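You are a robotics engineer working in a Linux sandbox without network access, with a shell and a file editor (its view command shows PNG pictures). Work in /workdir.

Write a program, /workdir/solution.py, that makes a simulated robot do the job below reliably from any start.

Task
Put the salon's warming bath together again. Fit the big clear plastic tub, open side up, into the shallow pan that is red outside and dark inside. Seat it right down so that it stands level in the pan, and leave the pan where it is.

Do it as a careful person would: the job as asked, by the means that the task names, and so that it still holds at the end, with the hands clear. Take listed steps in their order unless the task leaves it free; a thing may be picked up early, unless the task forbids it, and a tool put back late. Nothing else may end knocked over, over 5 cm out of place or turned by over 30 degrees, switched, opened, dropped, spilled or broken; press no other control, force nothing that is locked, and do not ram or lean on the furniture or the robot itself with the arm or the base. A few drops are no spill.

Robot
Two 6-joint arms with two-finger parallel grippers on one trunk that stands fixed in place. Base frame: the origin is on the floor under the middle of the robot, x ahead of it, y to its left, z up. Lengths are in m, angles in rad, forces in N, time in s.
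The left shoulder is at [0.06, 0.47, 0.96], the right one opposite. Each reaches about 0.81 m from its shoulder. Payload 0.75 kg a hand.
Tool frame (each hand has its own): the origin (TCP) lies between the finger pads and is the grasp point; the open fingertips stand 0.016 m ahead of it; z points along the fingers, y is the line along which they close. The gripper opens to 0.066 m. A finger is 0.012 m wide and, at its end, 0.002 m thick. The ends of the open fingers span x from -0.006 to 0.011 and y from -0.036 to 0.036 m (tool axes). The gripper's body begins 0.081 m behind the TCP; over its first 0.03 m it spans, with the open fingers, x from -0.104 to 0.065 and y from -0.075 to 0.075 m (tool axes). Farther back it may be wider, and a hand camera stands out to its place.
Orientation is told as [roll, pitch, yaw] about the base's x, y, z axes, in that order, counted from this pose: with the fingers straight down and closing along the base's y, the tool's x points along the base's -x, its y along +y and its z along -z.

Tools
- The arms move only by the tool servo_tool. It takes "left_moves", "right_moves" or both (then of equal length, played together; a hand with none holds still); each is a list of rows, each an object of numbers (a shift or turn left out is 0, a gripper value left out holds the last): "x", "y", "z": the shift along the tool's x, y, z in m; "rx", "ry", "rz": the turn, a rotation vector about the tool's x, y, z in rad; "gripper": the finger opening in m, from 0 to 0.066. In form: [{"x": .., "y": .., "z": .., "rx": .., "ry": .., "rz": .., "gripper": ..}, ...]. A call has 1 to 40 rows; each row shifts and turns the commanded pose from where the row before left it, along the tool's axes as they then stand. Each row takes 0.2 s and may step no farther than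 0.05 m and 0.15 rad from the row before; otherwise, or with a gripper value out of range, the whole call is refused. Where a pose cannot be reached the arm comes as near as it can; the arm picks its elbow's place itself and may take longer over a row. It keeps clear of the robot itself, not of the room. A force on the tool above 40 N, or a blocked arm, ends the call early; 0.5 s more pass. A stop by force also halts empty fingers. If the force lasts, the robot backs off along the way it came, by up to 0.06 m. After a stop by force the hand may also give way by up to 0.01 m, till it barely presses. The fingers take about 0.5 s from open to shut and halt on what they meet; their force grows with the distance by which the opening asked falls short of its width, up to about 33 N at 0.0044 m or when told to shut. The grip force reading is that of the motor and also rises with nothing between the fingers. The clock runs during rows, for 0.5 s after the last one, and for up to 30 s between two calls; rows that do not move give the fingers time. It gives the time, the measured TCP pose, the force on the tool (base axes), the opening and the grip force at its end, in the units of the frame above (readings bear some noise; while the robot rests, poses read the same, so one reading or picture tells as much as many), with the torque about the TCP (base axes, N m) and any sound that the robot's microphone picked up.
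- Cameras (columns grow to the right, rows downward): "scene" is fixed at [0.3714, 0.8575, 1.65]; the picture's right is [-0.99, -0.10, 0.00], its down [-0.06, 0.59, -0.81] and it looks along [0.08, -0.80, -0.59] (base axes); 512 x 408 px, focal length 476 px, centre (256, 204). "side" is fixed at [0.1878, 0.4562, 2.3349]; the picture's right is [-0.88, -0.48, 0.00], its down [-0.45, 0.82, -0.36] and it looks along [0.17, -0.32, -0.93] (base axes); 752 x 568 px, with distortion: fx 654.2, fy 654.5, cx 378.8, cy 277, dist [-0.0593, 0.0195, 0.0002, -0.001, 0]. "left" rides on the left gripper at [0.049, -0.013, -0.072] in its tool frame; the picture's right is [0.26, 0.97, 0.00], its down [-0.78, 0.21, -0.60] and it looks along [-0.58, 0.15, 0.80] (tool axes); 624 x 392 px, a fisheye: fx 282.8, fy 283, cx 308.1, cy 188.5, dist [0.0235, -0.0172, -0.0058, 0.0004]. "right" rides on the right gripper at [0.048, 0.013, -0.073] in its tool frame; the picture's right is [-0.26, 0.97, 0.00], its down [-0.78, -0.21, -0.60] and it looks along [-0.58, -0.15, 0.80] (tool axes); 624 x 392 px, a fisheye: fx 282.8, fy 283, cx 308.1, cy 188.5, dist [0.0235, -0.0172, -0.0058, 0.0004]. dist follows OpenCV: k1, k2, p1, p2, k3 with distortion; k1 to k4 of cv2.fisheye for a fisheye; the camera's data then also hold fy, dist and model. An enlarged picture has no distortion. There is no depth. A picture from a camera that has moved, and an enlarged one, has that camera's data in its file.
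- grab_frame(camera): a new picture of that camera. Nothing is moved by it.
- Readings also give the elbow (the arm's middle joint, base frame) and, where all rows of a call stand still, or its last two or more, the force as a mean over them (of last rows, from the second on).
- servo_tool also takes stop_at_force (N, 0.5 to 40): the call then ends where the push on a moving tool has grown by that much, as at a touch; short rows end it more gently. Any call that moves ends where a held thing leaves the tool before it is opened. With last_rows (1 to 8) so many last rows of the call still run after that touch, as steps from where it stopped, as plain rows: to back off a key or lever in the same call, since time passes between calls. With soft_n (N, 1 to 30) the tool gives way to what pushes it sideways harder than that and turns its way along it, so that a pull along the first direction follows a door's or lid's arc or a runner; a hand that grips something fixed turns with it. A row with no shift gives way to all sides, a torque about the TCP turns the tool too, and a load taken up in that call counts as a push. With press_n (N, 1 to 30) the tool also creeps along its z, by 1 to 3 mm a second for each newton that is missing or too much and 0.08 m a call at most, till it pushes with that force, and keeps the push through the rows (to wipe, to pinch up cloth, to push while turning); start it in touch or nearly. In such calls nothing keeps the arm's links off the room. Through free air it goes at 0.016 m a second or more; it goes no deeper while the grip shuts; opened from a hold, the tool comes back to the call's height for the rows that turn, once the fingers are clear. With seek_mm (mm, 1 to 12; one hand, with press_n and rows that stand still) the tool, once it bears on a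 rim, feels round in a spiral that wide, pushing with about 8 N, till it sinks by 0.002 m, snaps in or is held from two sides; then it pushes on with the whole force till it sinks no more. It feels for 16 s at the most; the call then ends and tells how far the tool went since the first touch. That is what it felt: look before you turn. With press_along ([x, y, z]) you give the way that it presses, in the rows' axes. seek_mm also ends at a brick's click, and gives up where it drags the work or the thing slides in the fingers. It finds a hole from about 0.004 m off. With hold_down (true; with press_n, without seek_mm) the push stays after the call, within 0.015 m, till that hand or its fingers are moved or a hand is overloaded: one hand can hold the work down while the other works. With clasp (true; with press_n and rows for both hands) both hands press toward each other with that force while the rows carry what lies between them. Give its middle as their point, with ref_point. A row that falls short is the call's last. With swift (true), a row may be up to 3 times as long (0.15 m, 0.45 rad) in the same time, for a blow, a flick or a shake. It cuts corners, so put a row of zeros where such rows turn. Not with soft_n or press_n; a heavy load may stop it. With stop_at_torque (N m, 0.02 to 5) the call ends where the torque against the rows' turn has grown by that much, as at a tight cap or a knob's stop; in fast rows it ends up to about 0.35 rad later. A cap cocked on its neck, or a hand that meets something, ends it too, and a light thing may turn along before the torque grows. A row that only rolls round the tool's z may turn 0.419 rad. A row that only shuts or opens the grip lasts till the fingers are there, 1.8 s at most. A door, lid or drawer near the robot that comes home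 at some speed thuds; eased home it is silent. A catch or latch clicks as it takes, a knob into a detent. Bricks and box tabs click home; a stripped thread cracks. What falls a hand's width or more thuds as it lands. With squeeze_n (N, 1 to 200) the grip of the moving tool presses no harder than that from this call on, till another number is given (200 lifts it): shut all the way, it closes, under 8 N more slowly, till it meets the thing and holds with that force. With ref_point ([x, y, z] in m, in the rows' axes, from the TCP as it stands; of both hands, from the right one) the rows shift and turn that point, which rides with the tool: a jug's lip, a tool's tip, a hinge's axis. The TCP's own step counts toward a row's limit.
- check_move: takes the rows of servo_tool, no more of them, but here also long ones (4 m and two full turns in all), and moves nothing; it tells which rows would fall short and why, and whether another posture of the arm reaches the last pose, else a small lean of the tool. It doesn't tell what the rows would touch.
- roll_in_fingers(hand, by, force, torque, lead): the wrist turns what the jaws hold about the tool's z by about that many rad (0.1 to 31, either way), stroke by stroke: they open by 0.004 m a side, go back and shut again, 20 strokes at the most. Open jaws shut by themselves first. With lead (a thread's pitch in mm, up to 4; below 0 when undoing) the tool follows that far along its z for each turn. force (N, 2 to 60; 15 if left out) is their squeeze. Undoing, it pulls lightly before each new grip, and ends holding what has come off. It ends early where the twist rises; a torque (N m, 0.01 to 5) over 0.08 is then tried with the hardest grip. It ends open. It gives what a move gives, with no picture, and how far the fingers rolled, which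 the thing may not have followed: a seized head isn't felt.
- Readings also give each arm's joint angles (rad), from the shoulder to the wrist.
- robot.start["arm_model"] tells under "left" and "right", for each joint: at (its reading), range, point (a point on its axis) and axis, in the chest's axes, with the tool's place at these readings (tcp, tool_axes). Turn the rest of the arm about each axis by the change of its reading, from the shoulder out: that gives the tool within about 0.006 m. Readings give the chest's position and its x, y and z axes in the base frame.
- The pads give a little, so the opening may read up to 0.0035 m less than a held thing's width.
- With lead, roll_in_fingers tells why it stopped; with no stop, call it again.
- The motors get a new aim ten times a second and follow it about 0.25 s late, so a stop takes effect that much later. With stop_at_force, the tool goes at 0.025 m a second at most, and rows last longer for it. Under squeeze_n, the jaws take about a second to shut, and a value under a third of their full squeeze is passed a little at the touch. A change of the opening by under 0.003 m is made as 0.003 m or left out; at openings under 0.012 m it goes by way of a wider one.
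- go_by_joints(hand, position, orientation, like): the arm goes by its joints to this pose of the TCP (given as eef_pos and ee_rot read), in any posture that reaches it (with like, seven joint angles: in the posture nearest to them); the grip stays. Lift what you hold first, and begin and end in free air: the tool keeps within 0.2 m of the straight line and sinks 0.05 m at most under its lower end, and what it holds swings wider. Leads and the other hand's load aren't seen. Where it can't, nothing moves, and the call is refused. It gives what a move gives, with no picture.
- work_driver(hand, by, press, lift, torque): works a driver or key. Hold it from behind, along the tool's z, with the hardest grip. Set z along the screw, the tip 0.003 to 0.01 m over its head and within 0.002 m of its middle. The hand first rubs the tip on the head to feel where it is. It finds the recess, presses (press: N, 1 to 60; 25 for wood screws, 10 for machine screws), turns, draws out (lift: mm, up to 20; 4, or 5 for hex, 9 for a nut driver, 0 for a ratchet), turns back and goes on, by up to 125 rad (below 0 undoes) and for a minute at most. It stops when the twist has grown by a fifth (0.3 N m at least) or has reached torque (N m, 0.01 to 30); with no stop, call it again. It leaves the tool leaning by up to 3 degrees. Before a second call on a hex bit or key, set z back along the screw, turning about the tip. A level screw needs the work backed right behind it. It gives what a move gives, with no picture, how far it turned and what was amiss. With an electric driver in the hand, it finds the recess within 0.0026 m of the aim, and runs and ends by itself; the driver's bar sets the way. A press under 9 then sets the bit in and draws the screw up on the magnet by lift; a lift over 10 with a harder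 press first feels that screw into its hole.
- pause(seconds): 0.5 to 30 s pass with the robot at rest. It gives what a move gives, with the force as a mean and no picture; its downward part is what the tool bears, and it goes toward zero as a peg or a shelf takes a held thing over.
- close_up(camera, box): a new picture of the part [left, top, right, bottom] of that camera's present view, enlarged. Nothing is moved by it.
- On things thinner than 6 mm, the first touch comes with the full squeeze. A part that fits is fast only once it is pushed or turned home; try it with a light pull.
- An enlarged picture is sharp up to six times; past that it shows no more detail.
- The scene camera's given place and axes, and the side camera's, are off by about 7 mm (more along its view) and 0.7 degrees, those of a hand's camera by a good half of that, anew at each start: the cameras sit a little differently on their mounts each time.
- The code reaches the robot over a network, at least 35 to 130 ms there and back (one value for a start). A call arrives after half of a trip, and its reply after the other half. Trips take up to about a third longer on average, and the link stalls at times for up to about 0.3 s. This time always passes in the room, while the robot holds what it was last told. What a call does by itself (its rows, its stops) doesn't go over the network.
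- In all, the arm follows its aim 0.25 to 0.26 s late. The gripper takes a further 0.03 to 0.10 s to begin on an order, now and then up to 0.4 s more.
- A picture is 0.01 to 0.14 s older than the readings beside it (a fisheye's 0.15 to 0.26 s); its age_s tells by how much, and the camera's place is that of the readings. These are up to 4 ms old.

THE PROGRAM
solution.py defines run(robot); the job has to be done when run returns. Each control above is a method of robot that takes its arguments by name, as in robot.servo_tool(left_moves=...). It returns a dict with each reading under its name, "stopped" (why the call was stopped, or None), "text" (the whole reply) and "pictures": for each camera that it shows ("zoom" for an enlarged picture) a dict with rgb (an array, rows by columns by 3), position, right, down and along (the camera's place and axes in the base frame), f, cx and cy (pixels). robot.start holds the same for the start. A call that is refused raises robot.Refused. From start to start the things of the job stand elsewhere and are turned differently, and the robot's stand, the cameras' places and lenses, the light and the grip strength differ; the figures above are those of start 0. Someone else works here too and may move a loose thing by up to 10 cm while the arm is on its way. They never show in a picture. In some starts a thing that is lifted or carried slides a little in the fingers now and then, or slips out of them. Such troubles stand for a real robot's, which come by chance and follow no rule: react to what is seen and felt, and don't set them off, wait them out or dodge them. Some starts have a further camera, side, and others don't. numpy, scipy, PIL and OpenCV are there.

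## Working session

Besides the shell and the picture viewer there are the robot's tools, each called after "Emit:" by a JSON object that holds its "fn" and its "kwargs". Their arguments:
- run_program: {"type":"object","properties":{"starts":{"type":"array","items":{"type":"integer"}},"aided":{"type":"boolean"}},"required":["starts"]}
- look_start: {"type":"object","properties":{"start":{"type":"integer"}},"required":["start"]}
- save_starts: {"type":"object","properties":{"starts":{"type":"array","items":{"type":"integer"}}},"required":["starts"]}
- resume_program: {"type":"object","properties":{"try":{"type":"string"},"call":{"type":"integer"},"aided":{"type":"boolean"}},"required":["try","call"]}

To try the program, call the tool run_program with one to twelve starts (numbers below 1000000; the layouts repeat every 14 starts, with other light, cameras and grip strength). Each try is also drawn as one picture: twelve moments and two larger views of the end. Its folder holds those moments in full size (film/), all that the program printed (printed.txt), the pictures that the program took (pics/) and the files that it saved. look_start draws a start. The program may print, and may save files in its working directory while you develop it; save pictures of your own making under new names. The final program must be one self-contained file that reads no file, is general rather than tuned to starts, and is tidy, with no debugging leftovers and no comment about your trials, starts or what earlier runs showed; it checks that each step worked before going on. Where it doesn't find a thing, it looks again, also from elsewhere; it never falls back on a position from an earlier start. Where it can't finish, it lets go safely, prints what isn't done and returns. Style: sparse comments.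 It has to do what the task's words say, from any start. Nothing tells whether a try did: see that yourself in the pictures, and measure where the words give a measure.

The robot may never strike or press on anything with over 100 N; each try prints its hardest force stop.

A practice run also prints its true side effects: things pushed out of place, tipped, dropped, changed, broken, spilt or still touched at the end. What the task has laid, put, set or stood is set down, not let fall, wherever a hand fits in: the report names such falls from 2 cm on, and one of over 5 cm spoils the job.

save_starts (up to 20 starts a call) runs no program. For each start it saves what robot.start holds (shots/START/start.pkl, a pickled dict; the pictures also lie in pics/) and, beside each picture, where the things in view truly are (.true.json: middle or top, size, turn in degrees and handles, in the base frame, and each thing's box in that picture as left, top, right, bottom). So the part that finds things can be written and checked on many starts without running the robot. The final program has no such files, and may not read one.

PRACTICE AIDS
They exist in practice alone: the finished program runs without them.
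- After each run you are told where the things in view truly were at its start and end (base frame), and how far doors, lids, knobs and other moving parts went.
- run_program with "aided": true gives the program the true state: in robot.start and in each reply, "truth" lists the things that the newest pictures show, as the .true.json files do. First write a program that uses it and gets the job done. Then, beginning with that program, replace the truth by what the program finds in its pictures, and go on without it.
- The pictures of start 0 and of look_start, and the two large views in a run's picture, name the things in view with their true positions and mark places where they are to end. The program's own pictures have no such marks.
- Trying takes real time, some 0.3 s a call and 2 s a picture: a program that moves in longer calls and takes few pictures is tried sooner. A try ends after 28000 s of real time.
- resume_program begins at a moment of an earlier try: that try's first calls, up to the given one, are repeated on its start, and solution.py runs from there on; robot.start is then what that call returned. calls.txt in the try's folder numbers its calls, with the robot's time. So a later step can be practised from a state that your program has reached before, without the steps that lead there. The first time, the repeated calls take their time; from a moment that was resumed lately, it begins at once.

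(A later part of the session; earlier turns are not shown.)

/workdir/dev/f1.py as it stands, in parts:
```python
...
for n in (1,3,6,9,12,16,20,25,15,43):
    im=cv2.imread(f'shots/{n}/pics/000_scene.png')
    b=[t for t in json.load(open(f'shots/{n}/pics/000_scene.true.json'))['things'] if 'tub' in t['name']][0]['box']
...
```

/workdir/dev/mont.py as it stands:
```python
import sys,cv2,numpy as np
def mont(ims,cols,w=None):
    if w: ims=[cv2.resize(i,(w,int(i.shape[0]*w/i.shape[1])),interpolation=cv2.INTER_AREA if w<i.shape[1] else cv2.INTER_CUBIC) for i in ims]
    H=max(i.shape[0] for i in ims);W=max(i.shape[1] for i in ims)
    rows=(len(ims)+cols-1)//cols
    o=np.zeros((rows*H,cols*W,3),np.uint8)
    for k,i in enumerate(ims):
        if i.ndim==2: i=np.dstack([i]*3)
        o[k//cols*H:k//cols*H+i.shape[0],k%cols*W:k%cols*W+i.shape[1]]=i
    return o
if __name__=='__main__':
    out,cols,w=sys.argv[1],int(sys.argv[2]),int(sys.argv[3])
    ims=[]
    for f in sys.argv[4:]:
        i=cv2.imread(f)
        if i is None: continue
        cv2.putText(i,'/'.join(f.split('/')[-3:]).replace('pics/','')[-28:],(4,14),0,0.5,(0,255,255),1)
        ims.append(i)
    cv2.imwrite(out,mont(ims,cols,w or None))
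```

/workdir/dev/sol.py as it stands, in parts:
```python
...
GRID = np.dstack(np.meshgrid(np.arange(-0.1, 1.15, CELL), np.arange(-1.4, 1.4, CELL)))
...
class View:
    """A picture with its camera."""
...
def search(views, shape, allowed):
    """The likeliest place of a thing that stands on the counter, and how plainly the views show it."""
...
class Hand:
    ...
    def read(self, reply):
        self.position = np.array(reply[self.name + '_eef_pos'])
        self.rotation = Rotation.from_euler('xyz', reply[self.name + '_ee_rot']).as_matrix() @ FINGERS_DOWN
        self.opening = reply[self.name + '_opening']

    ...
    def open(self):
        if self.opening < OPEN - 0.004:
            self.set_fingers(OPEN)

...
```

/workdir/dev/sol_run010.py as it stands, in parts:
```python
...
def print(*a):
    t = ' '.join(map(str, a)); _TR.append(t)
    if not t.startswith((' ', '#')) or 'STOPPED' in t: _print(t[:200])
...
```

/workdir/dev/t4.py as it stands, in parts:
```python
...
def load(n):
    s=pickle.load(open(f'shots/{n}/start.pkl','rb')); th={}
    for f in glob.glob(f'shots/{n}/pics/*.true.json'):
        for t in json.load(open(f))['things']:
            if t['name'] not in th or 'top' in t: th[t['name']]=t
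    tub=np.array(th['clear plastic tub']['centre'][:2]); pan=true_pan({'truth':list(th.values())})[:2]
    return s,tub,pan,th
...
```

View /workdir/runs/012_start2111/film.png

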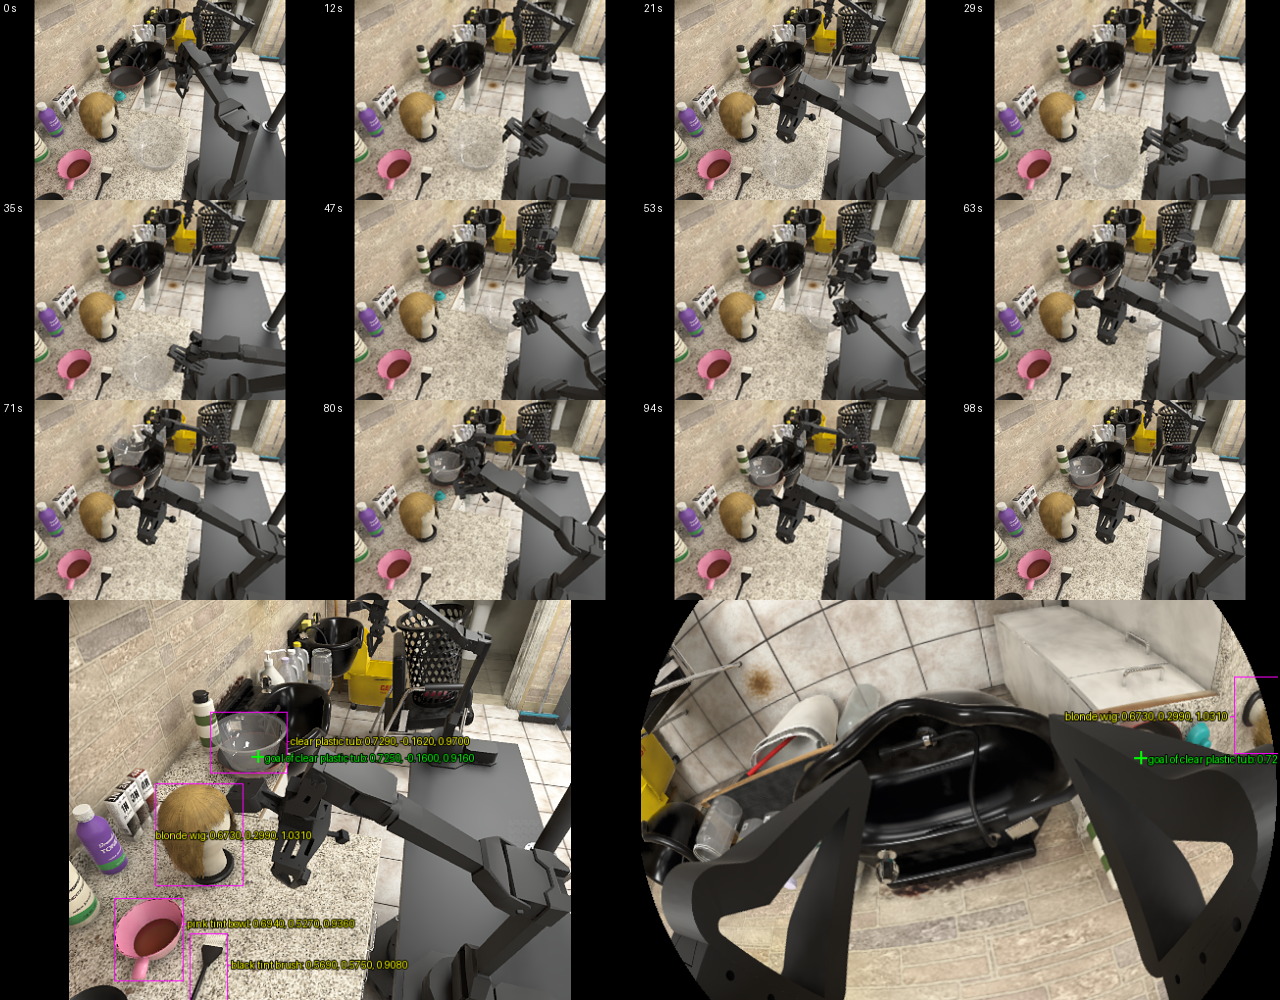

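Emit:
{"fn": "run_program", "kwargs": {"starts": [2112,2113,50400,50401,50402,50403,50405,50406,50407,50409,50412,50413]}}

```text
start 2112: the program ran to its end; ended at 110 s after 76 calls; force stops 0; side effects: none; picture: runs/013_start2112/film.png
truly, at the start (base frame, m): clear plastic tub middle [0.381, 0.257, 0.966], turned 102.0 degrees; red pan top [0.725, -0.26, 0.909], turned -92.0 degrees; blonde wig middle [0.673, 0.199, 1.031], turned -105.0 degrees
truly, at the end (base frame, m): clear plastic tub middle [0.73, -0.26, 0.97], turned 54.0 degrees; red pan top [0.725, -0.26, 0.909], turned -92.0 degrees; black tint brush middle [0.569, 0.475, 0.908], turned -86.0 degrees; pink tint bowl middle [0.694, 0.427, 0.936], turned 110.0 degrees; blonde wig middle [0.673, 0.199, 1.031], turned -105.0 degrees; black tint bowl middle [0.694, 0.617, 0.936], turned 110.0 degrees; pink tail comb middle [0.56, 0.785, 0.907], turned -95.0 degrees
truly, parts that move: top perm drawer slides from 0 (shut) to 352 (open) mm: 0 at the start, 0 to 0 on the way, 0 at the end; sea kelp wash flip cap turns from 0 (shut) to 130 (open) degrees: -0 at the start, -0 to -0 on the way, -0 at the end; white cabinet drawer slides from 0 (shut) to 240 (open) mm: 0 at the start, 0 to 0 on the way, 0 at the end
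Setback: the tub is no longer where it was
The tub stands level in the pan.

start 2113: the program ran to its end; ended at 87 s after 59 calls; force stops 0; side effects: none; picture: runs/013_start2113/film.png
truly, at the start (base frame, m): clear plastic tub middle [0.392, 0.311, 0.966], turned 101.0 degrees; red pan top [0.699, -0.173, 0.909], turned -92.0 degrees
truly, at the end (base frame, m): clear plastic tub middle [0.701, -0.171, 0.97], turned 35.0 degrees; red pan top [0.699, -0.173, 0.909], turned -92.0 degrees; black tint brush middle [0.569, 0.575, 0.908], turned -86.0 degrees; blonde wig middle [0.673, 0.299, 1.031], turned -105.0 degrees; pink tint bowl middle [0.694, 0.527, 0.936], turned 110.0 degrees
truly, parts that move: top perm drawer slides from 0 (shut) to 352 (open) mm: 0 at the start, 0 to 0 on the way, 0 at the end; sea kelp wash flip cap turns from 0 (shut) to 130 (open) degrees: -0 at the start, -0 to -0 on the way, -0 at the end; white cabinet drawer slides from 0 (shut) to 240 (open) mm: 0 at the start, 0 to 0 on the way, 0 at the end
The tub stands level in the pan.

start 50400: the program ran to its end; ended at 106 s after 72 calls; force stops 0; side effects: none; picture: runs/013_start50400/film.png
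truly, at the start (base frame, m): clear plastic tub middle [0.381, 0.288, 0.966], turned -1.0 degrees; red pan top [0.725, -0.21, 0.909], turned -92.0 degrees; blonde wig middle [0.673, 0.249, 1.031], turned -105.0 degrees
truly, at the end (base frame, m): clear plastic tub middle [0.73, -0.21, 0.97], turned -79.0 degrees; red pan top [0.725, -0.21, 0.909], turned -92.0 degrees; black tint brush middle [0.569, 0.525, 0.908], turned -86.0 degrees; blonde wig middle [0.673, 0.249, 1.031], turned -105.0 degrees; pink tint bowl middle [0.694, 0.477, 0.936], turned 110.0 degrees
truly, parts that move: top perm drawer slides from 0 (shut) to 352 (open) mm: 0 at the start, 0 to 0 on the way, 0 at the end; sea kelp wash flip cap turns from 0 (shut) to 130 (open) degrees: -0 at the start, -0 to -0 on the way, -0 at the end; white cabinet drawer slides from 0 (shut) to 240 (open) mm: 0 at the start, 0 to 0 on the way, 0 at the end
Setback: the tub is no longer where it was
The tub stands level in the pan.

start 50401: the program ran to its end; ended at 57 s after 41 calls; force stops 0; side effects: none; picture: runs/013_start50401/film.png
truly, at the start (base frame, m): clear plastic tub middle [0.43, -0.171, 0.966], turned 43.0 degrees; red pan top [0.347, -0.68, 0.909], turned 160.0 degrees; scalp brush middle [0.516, -0.544, 0.934], turned -135.0 degrees; blonde wig middle [0.688, -0.335, 1.031], turned -150.0 degrees; red pan middle [0.274, -0.654, 0.944], turned 160.0 degrees
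truly, at the end (base frame, m): clear plastic tub middle [0.351, -0.683, 0.97], turned -31.0 degrees; red pan top [0.347, -0.68, 0.909], turned 160.0 degrees; scalp brush middle [0.516, -0.544, 0.934], turned -135.0 degrees; red pan middle [0.274, -0.654, 0.944], turned 160.0 degrees; blonde wig middle [0.688, -0.335, 1.031], turned -150.0 degrees; sea kelp wash flip cap middle [0.492, -0.857, 1.117], turned to -0.0 degrees (shut 0.0, open 130.0)
truly, parts that move: top perm drawer slides from 0 (shut) to 352 (open) mm: 0 at the start, 0 to 0 on the way, 0 at the end; sea kelp wash flip cap turns from 0 (shut) to 130 (open) degrees: -0 at the start, -0 to -0 on the way, -0 at the end; white cabinet drawer slides from 0 (shut) to 240 (open) mm: 0 at the start, 0 to 0 on the way, 0 at the end
The tub stands level in the pan.

start 50402: the program ran to its end; ended at 99 s after 73 calls; force stops 0; side effects: none; picture: runs/013_start50402/film.png
truly, at the start (base frame, m): clear plastic tub middle [0.381, 0.283, 0.966], turned -115.0 degrees; red pan top [0.689, -0.18, 0.909], turned 172.0 degrees; blonde wig middle [0.673, 0.299, 1.031], turned -105.0 degrees
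truly, at the end (base frame, m): clear plastic tub middle [0.689, -0.178, 0.97], turned -168.0 degrees; red pan top [0.689, -0.18, 0.909], turned 172.0 degrees; black tint brush middle [0.569, 0.575, 0.908], turned -86.0 degrees; blonde wig middle [0.673, 0.299, 1.031], turned -105.0 degrees; pink tint bowl middle [0.694, 0.527, 0.936], turned 110.0 degrees
truly, parts that move: top perm drawer slides from 0 (shut) to 352 (open) mm: 0 at the start, 0 to 0 on the way, 0 at the end; second perm drawer slides from 0 (shut) to 352 (open) mm: 0 at the start, 0 to 0 on the way, 0 at the end; sea kelp wash flip cap turns from 0 (shut) to 130 (open) degrees: -0 at the start, -0 to -0 on the way, -0 at the end; white cabinet drawer slides from 0 (shut) to 240 (open) mm: 0 at the start, 0 to 0 on the way, 0 at the end
Setback: the tub is no longer where it was
The tub stands level in the pan.

start 50403: the program ran to its end; ended at 101 s after 71 calls; force stops 0; side effects: none; picture: runs/013_start50403/film.png
truly, at the start (base frame, m): clear plastic tub middle [0.424, 0.296, 0.966], turned 2.0 degrees; red pan top [0.744, -0.213, 0.909], turned 171.0 degrees
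truly, at the end (base frame, m): clear plastic tub middle [0.746, -0.217, 0.97], turned -58.0 degrees; red pan top [0.744, -0.213, 0.909], turned 171.0 degrees; black tint brush middle [0.619, 0.575, 0.908], turned -86.0 degrees; blonde wig middle [0.723, 0.299, 1.031], turned -105.0 degrees
truly, parts that move: top perm drawer slides from 0 (shut) to 352 (open) mm: 0 at the start, 0 to 0 on the way, 0 at the end; second perm drawer slides from 0 (shut) to 352 (open) mm: 0 at the start, 0 to 0 on the way, 0 at the end; sea kelp wash flip cap turns from 0 (shut) to 130 (open) degrees: -0 at the start, -0 to -0 on the way, -0 at the end; white cabinet drawer slides from 0 (shut) to 240 (open) mm: 0 at the start, 0 to 0 on the way, 0 at the end
Setback: the tub is no longer where it was
The tub stands level in the pan.

start 50405: the program ran to its end; ended at 104 s after 73 calls; force stops 0; side effects: none; picture: runs/013_start50405/film.png
truly, at the start (base frame, m): clear plastic tub middle [0.392, 0.251, 0.966], turned 162.0 degrees; red pan top [0.725, -0.21, 0.909], turned -92.0 degrees; blonde wig middle [0.673, 0.249, 1.031], turned -105.0 degrees
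truly, at the end (base frame, m): clear plastic tub middle [0.729, -0.213, 0.97], turned 112.0 degrees; red pan top [0.725, -0.21, 0.909], turned -92.0 degrees; black tint brush middle [0.569, 0.525, 0.908], turned -86.0 degrees; blonde wig middle [0.673, 0.249, 1.031], turned -105.0 degrees; pink tint bowl middle [0.694, 0.477, 0.936], turned 110.0 degrees
truly, parts that move: top perm drawer slides from 0 (shut) to 352 (open) mm: 0 at the start, 0 to 0 on the way, 0 at the end; sea kelp wash flip cap turns from 0 (shut) to 130 (open) degrees: -0 at the start, -0 to -0 on the way, -0 at the end; white cabinet drawer slides from 0 (shut) to 240 (open) mm: 0 at the start, 0 to 0 on the way, 0 at the end
Setback: the tub is no longer where it was
The tub stands level in the pan.

start 50406: the program ran to its end; ended at 104 s after 73 calls; force stops 0; side effects: none; picture: runs/013_start50406/film.png
truly, at the start (base frame, m): clear plastic tub middle [0.349, 0.2, 0.966], turned 179.0 degrees; red pan top [0.725, -0.16, 0.909], turned -92.0 degrees
truly, at the end (base frame, m): clear plastic tub middle [0.726, -0.16, 0.97], turned 131.0 degrees; red pan top [0.725, -0.16, 0.909], turned -92.0 degrees; black tint brush middle [0.569, 0.575, 0.908], turned -86.0 degrees; blonde wig middle [0.673, 0.299, 1.031], turned -105.0 degrees; pink tint bowl middle [0.694, 0.527, 0.936], turned 110.0 degrees
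truly, parts that move: top perm drawer slides from 0 (shut) to 352 (open) mm: 0 at the start, 0 to 0 on the way, 0 at the end; sea kelp wash flip cap turns from 0 (shut) to 130 (open) degrees: -0 at the start, -0 to -0 on the way, -0 at the end; white cabinet drawer slides from 0 (shut) to 240 (open) mm: 0 at the start, 0 to 0 on the way, 0 at the end
Setback: the tub is no longer where it was
The tub stands level in the pan.

start 50407: the program ran to its end; ended at 82 s after 58 calls; force stops 0; side effects: none; picture: runs/013_start50407/film.png
truly, at the start (base frame, m): clear plastic tub middle [0.37, 0.327, 0.966], turned -101.0 degrees; red pan top [0.725, -0.16, 0.909], turned -92.0 degrees; blonde wig middle [0.673, 0.299, 1.031], turned -105.0 degrees
truly, at the end (base frame, m): clear plastic tub middle [0.726, -0.162, 0.97], turned -169.0 degrees; red pan top [0.725, -0.16, 0.909], turned -92.0 degrees; black tint brush middle [0.569, 0.575, 0.908], turned -86.0 degrees; blonde wig middle [0.673, 0.299, 1.031], turned -105.0 degrees; pink tint bowl middle [0.694, 0.527, 0.936], turned 110.0 degrees
truly, parts that move: top perm drawer slides from 0 (shut) to 352 (open) mm: 0 at the start, 0 to 0 on the way, 0 at the end; sea kelp wash flip cap turns from 0 (shut) to 130 (open) degrees: -0 at the start, -0 to -0 on the way, -0 at the end; white cabinet drawer slides from 0 (shut) to 240 (open) mm: 0 at the start, 0 to 0 on the way, 0 at the end
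The tub stands level in the pan.

start 50409: the program ran to its end; ended at 86 s after 60 calls; force stops 0; side effects: none; picture: runs/013_start50409/film.png
truly, at the start (base frame, m): clear plastic tub middle [0.37, 0.284, 0.966], turned 170.0 degrees; red pan top [0.725, -0.16, 0.909], turned -92.0 degrees
truly, at the end (base frame, m): clear plastic tub middle [0.728, -0.162, 0.97], turned 104.0 degrees; red pan top [0.725, -0.16, 0.909], turned -92.0 degrees; black tint brush middle [0.569, 0.575, 0.908], turned -86.0 degrees; blonde wig middle [0.673, 0.299, 1.031], turned -105.0 degrees; pink tint bowl middle [0.694, 0.527, 0.936], turned 110.0 degrees
truly, parts that move: top perm drawer slides from 0 (shut) to 352 (open) mm: 0 at the start, 0 to 0 on the way, 0 at the end; sea kelp wash flip cap turns from 0 (shut) to 130 (open) degrees: -0 at the start, -0 to -0 on the way, -0 at the end; white cabinet drawer slides from 0 (shut) to 240 (open) mm: 0 at the start, 0 to 0 on the way, 0 at the end
The tub stands level in the pan.

start 50412: the program ran to its end; ended at 94 s after 63 calls; force stops 0; side effects: none; picture: runs/013_start50412/film.png
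truly, at the start (base frame, m): clear plastic tub middle [0.381, 0.257, 0.966], turned 102.0 degrees; red pan top [0.725, -0.26, 0.909], turned -92.0 degrees; blonde wig middle [0.673, 0.199, 1.031], turned -105.0 degrees
truly, at the end (base frame, m): clear plastic tub middle [0.728, -0.26, 0.97], turned 37.0 degrees; red pan top [0.725, -0.26, 0.909], turned -92.0 degrees; black tint brush middle [0.569, 0.475, 0.908], turned -86.0 degrees; pink tint bowl middle [0.694, 0.427, 0.936], turned 110.0 degrees; blonde wig middle [0.673, 0.199, 1.031], turned -105.0 degrees; black tint bowl middle [0.694, 0.617, 0.936], turned 110.0 degrees; pink tail comb middle [0.561, 0.785, 0.907], turned -95.0 degrees
truly, parts that move: top perm drawer slides from 0 (shut) to 352 (open) mm: 0 at the start, 0 to 0 on the way, 0 at the end; foil drawer slides from 0 (shut) to 352 (open) mm: 0 at the start, 0 to 0 on the way, 0 at the end; sea kelp wash flip cap turns from 0 (shut) to 130 (open) degrees: -0 at the start, -0 to -0 on the way, -0 at the end; white cabinet drawer slides from 0 (shut) to 240 (open) mm: 0 at the start, 0 to 0 on the way, 0 at the end
The tub stands level in the pan.

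start 50413: the program ran to its end; ended at 85 s after 58 calls; force stops 0; side effects: none; picture: runs/013_start50413/film.png
truly, at the start (base frame, m): clear plastic tub middle [0.392, 0.311, 0.966], turned 100.0 degrees; red pan top [0.699, -0.173, 0.909], turned -92.0 degrees; blonde wig middle [0.673, 0.299, 1.031], turned -105.0 degrees
truly, at the end (base frame, m): clear plastic tub middle [0.704, -0.173, 0.97], turned 37.0 degrees; red pan top [0.699, -0.173, 0.909], turned -92.0 degrees; black tint brush middle [0.569, 0.575, 0.908], turned -86.0 degrees; blonde wig middle [0.673, 0.299, 1.031], turned -105.0 degrees; pink tint bowl middle [0.694, 0.527, 0.936], turned 110.0 degrees
truly, parts that move: top perm drawer slides from 0 (shut) to 352 (open) mm: 0 at the start, 0 to 0 on the way, 0 at the end; sea kelp wash flip cap turns from 0 (shut) to 130 (open) degrees: -0 at the start, -0 to -0 on the way, -0 at the end; white cabinet drawer slides from 0 (shut) to 240 (open) mm: 0 at the start, 0 to 0 on the way, 0 at the end
The tub stands level in the pan.
```

```bash
cd /workdir; ls runs/013_start2112/pics | tr '\n' ' '; echo; cat > dev/t12.py <<'E'
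import sys,glob,json,os; sys.path.insert(0,'dev')
from sol import *
from mont import mont
def pic(p):
    j=json.load(open(p[:-4]+'.json')); j['rgb']=cv2.imread(p)[...,::-1]; return j
ims=[]
for d in sorted(glob.glob('runs/01[23]_*')):
    ps=sorted(glob.glob(d+'/pics/*.png'))
    if not ps: continue
    z=[p for p in ps if 'zoom' in p]
    im=cv2.imread(z[-1]); k=250/max(im.shape[:2]); im=cv2.resize(im,None,fx=k,fy=k,interpolation=cv2.INTER_AREA)
    c=np.zeros((250,250,3),np.uint8); c[:im.shape[0],:im.shape[1]]=im
    cv2.putText(c,d.split('start')[1],(3,16),0,0.55,(0,255,0),2); ims.append(c)
    if 'Setback' in open(d+'/printed.txt').read():
        out=[]
        f=[p for p in ps if p.endswith(('_scene.png','_side.png'))]
        for grp in (f[:len(f)//2],f[len(f)//2:]):
            vs=[View(pic(p),p[:-4].split('_')[-1]) for p in grp]
            if vs: out.append(search(vs,Tub,np.linalg.norm(GRID-[0.4,0.25],axis=2)<0.3))
        print(d,[os.path.basename(p) for p in f],[(p.foot[:2].round(3),round(s,1)) for p,s in out if p])
while len(ims)%6: ims.append(np.zeros_like(ims[0]))
cv2.imwrite('view/ends.png',np.vstack([np.hstack(ims[i:i+6]) for i in range(0,len(ims),6)]))
E
python dev/t12.py; md5sum solution.py
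```

```text
000_left.json 000_left.png 000_right.json 000_right.png 000_scene.json 000_scene.png 000_side.json 000_side.png 003_left.json 003_left.png 006_left.json 006_left.png 011_scene.json 011_scene.png 012_side.json 012_side.png 013_left.json 013_left.png 014_right.json 014_right.png 018_left.json 018_left.png 021_left.json 021_left.png 024_left.json 024_left.png 028_left.json 028_left.png 032_left.json 032_left.png 037_right.json 037_right.png 040_right.json 040_right.png 044_right.json 044_right.png 049_right.json 049_right.png 055_right.json 055_right.png 062_left.json 062_left.png 063_zoom.json 063_zoom.png 064_zoom.json 064_zoom.png 065_zoom.json 065_zoom.png 066_right.json 066_right.png 070_zoom.json 070_zoom.png 071_zoom.json 071_zoom.png 072_zoom.json 072_zoom.png 073_right.json 073_right.png 076_zoom.json 076_zoom.png 077_zoom.json 077_zoom.png 078_zoom.json 078_zoom.png 080_right.json 080_right.png 085_zoom.json 085_zoom.png 086_zoom.json 086_zoom.png 087_zoom.json 087_zoom.png 088_right.json 088_right.png 
runs/012_start2107 ['000_scene.png', '000_side.png', '010_scene.png', '011_side.png'] [(array([0.356, 0.349]), 5.0), (array([0.416, 0.355]), 6.2)]
runs/012_start2111 ['000_scene.png', '000_side.png', '010_scene.png', '011_side.png'] [(array([0.383, 0.371]), 5.4), (array([0.389, 0.444]), 6.6)]
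runs/013_start2112 ['000_scene.png', '000_side.png', '011_scene.png', '012_side.png'] [(array([0.373, 0.261]), 3.3), (array([0.387, 0.194]), 5.2)]
runs/013_start50400 ['000_scene.png', '000_side.png', '011_scene.png', '012_side.png'] [(array([0.391, 0.284]), 4.8), (array([0.402, 0.339]), 4.6)]
runs/013_start50402 ['000_scene.png', '000_side.png', '011_scene.png', '012_side.png'] [(array([0.377, 0.276]), 5.4), (array([0.441, 0.267]), 5.9)]
runs/013_start50403 ['000_scene.png', '000_side.png', '011_scene.png', '012_side.png'] [(array([0.422, 0.299]), 5.4), (array([0.511, 0.293]), 6.1)]
runs/013_start50405 ['000_scene.png', '000_side.png', '011_scene.png', '012_side.png'] [(array([0.389, 0.257]), 6.4), (array([0.441, 0.184]), 3.8)]
runs/013_start50406 ['000_scene.png', '000_side.png', '011_scene.png', '012_side.png'] [(array([0.349, 0.205]), 6.2), (array([0.414, 0.241]), 5.8)]
cbfbe7add0fbffc1823b763d987295fd  solution.py
```

View /workdir/view/ends.png

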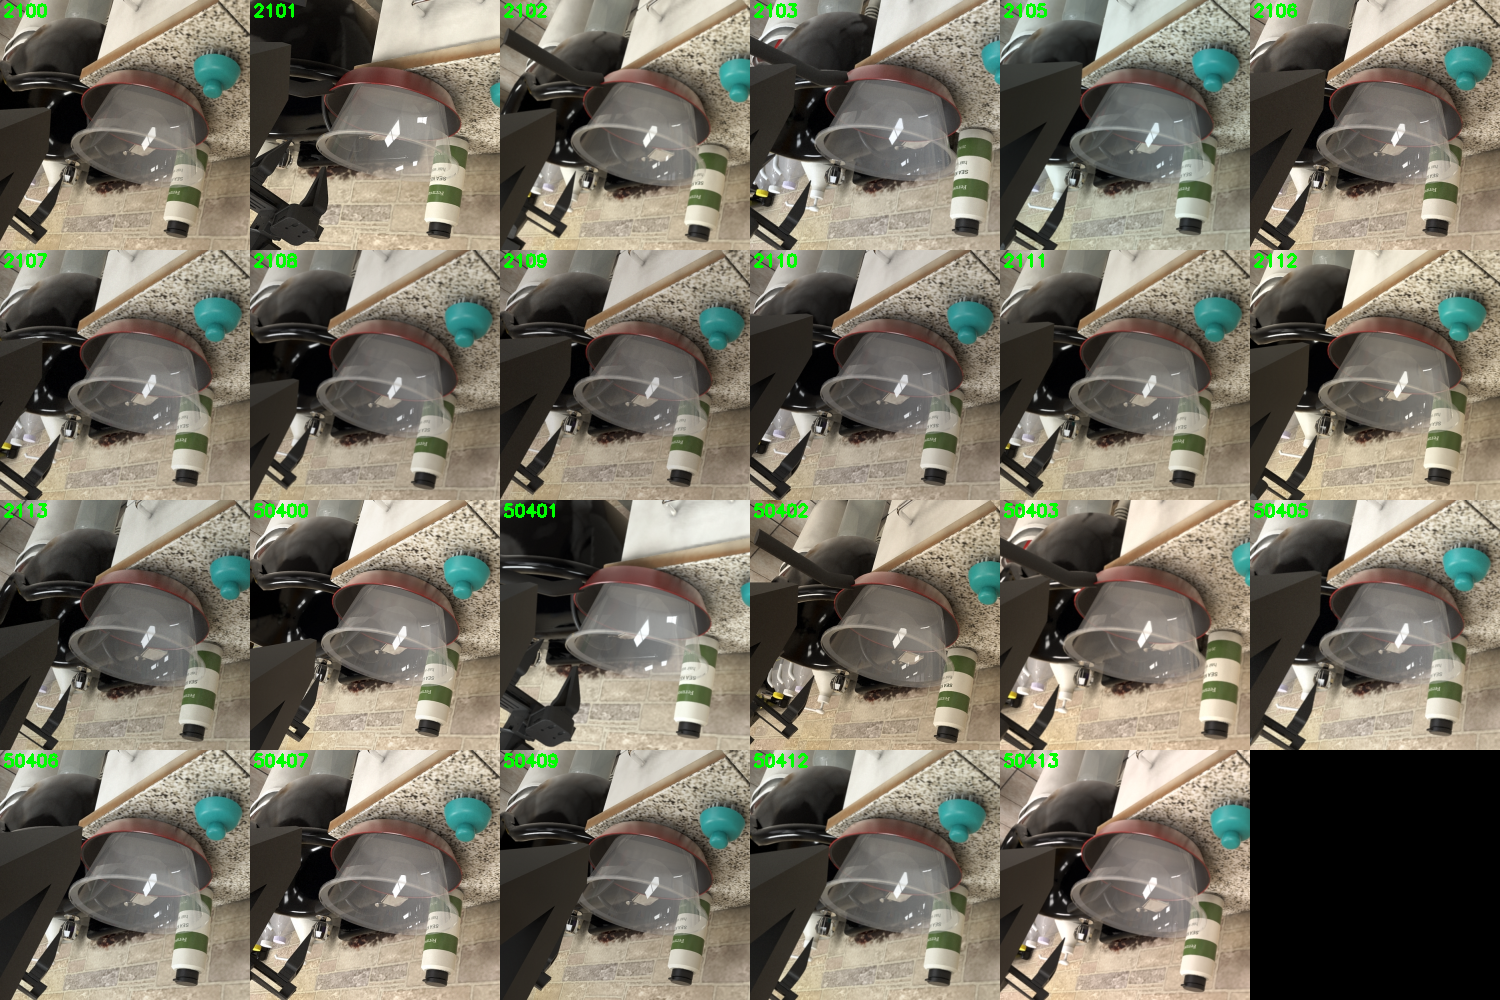

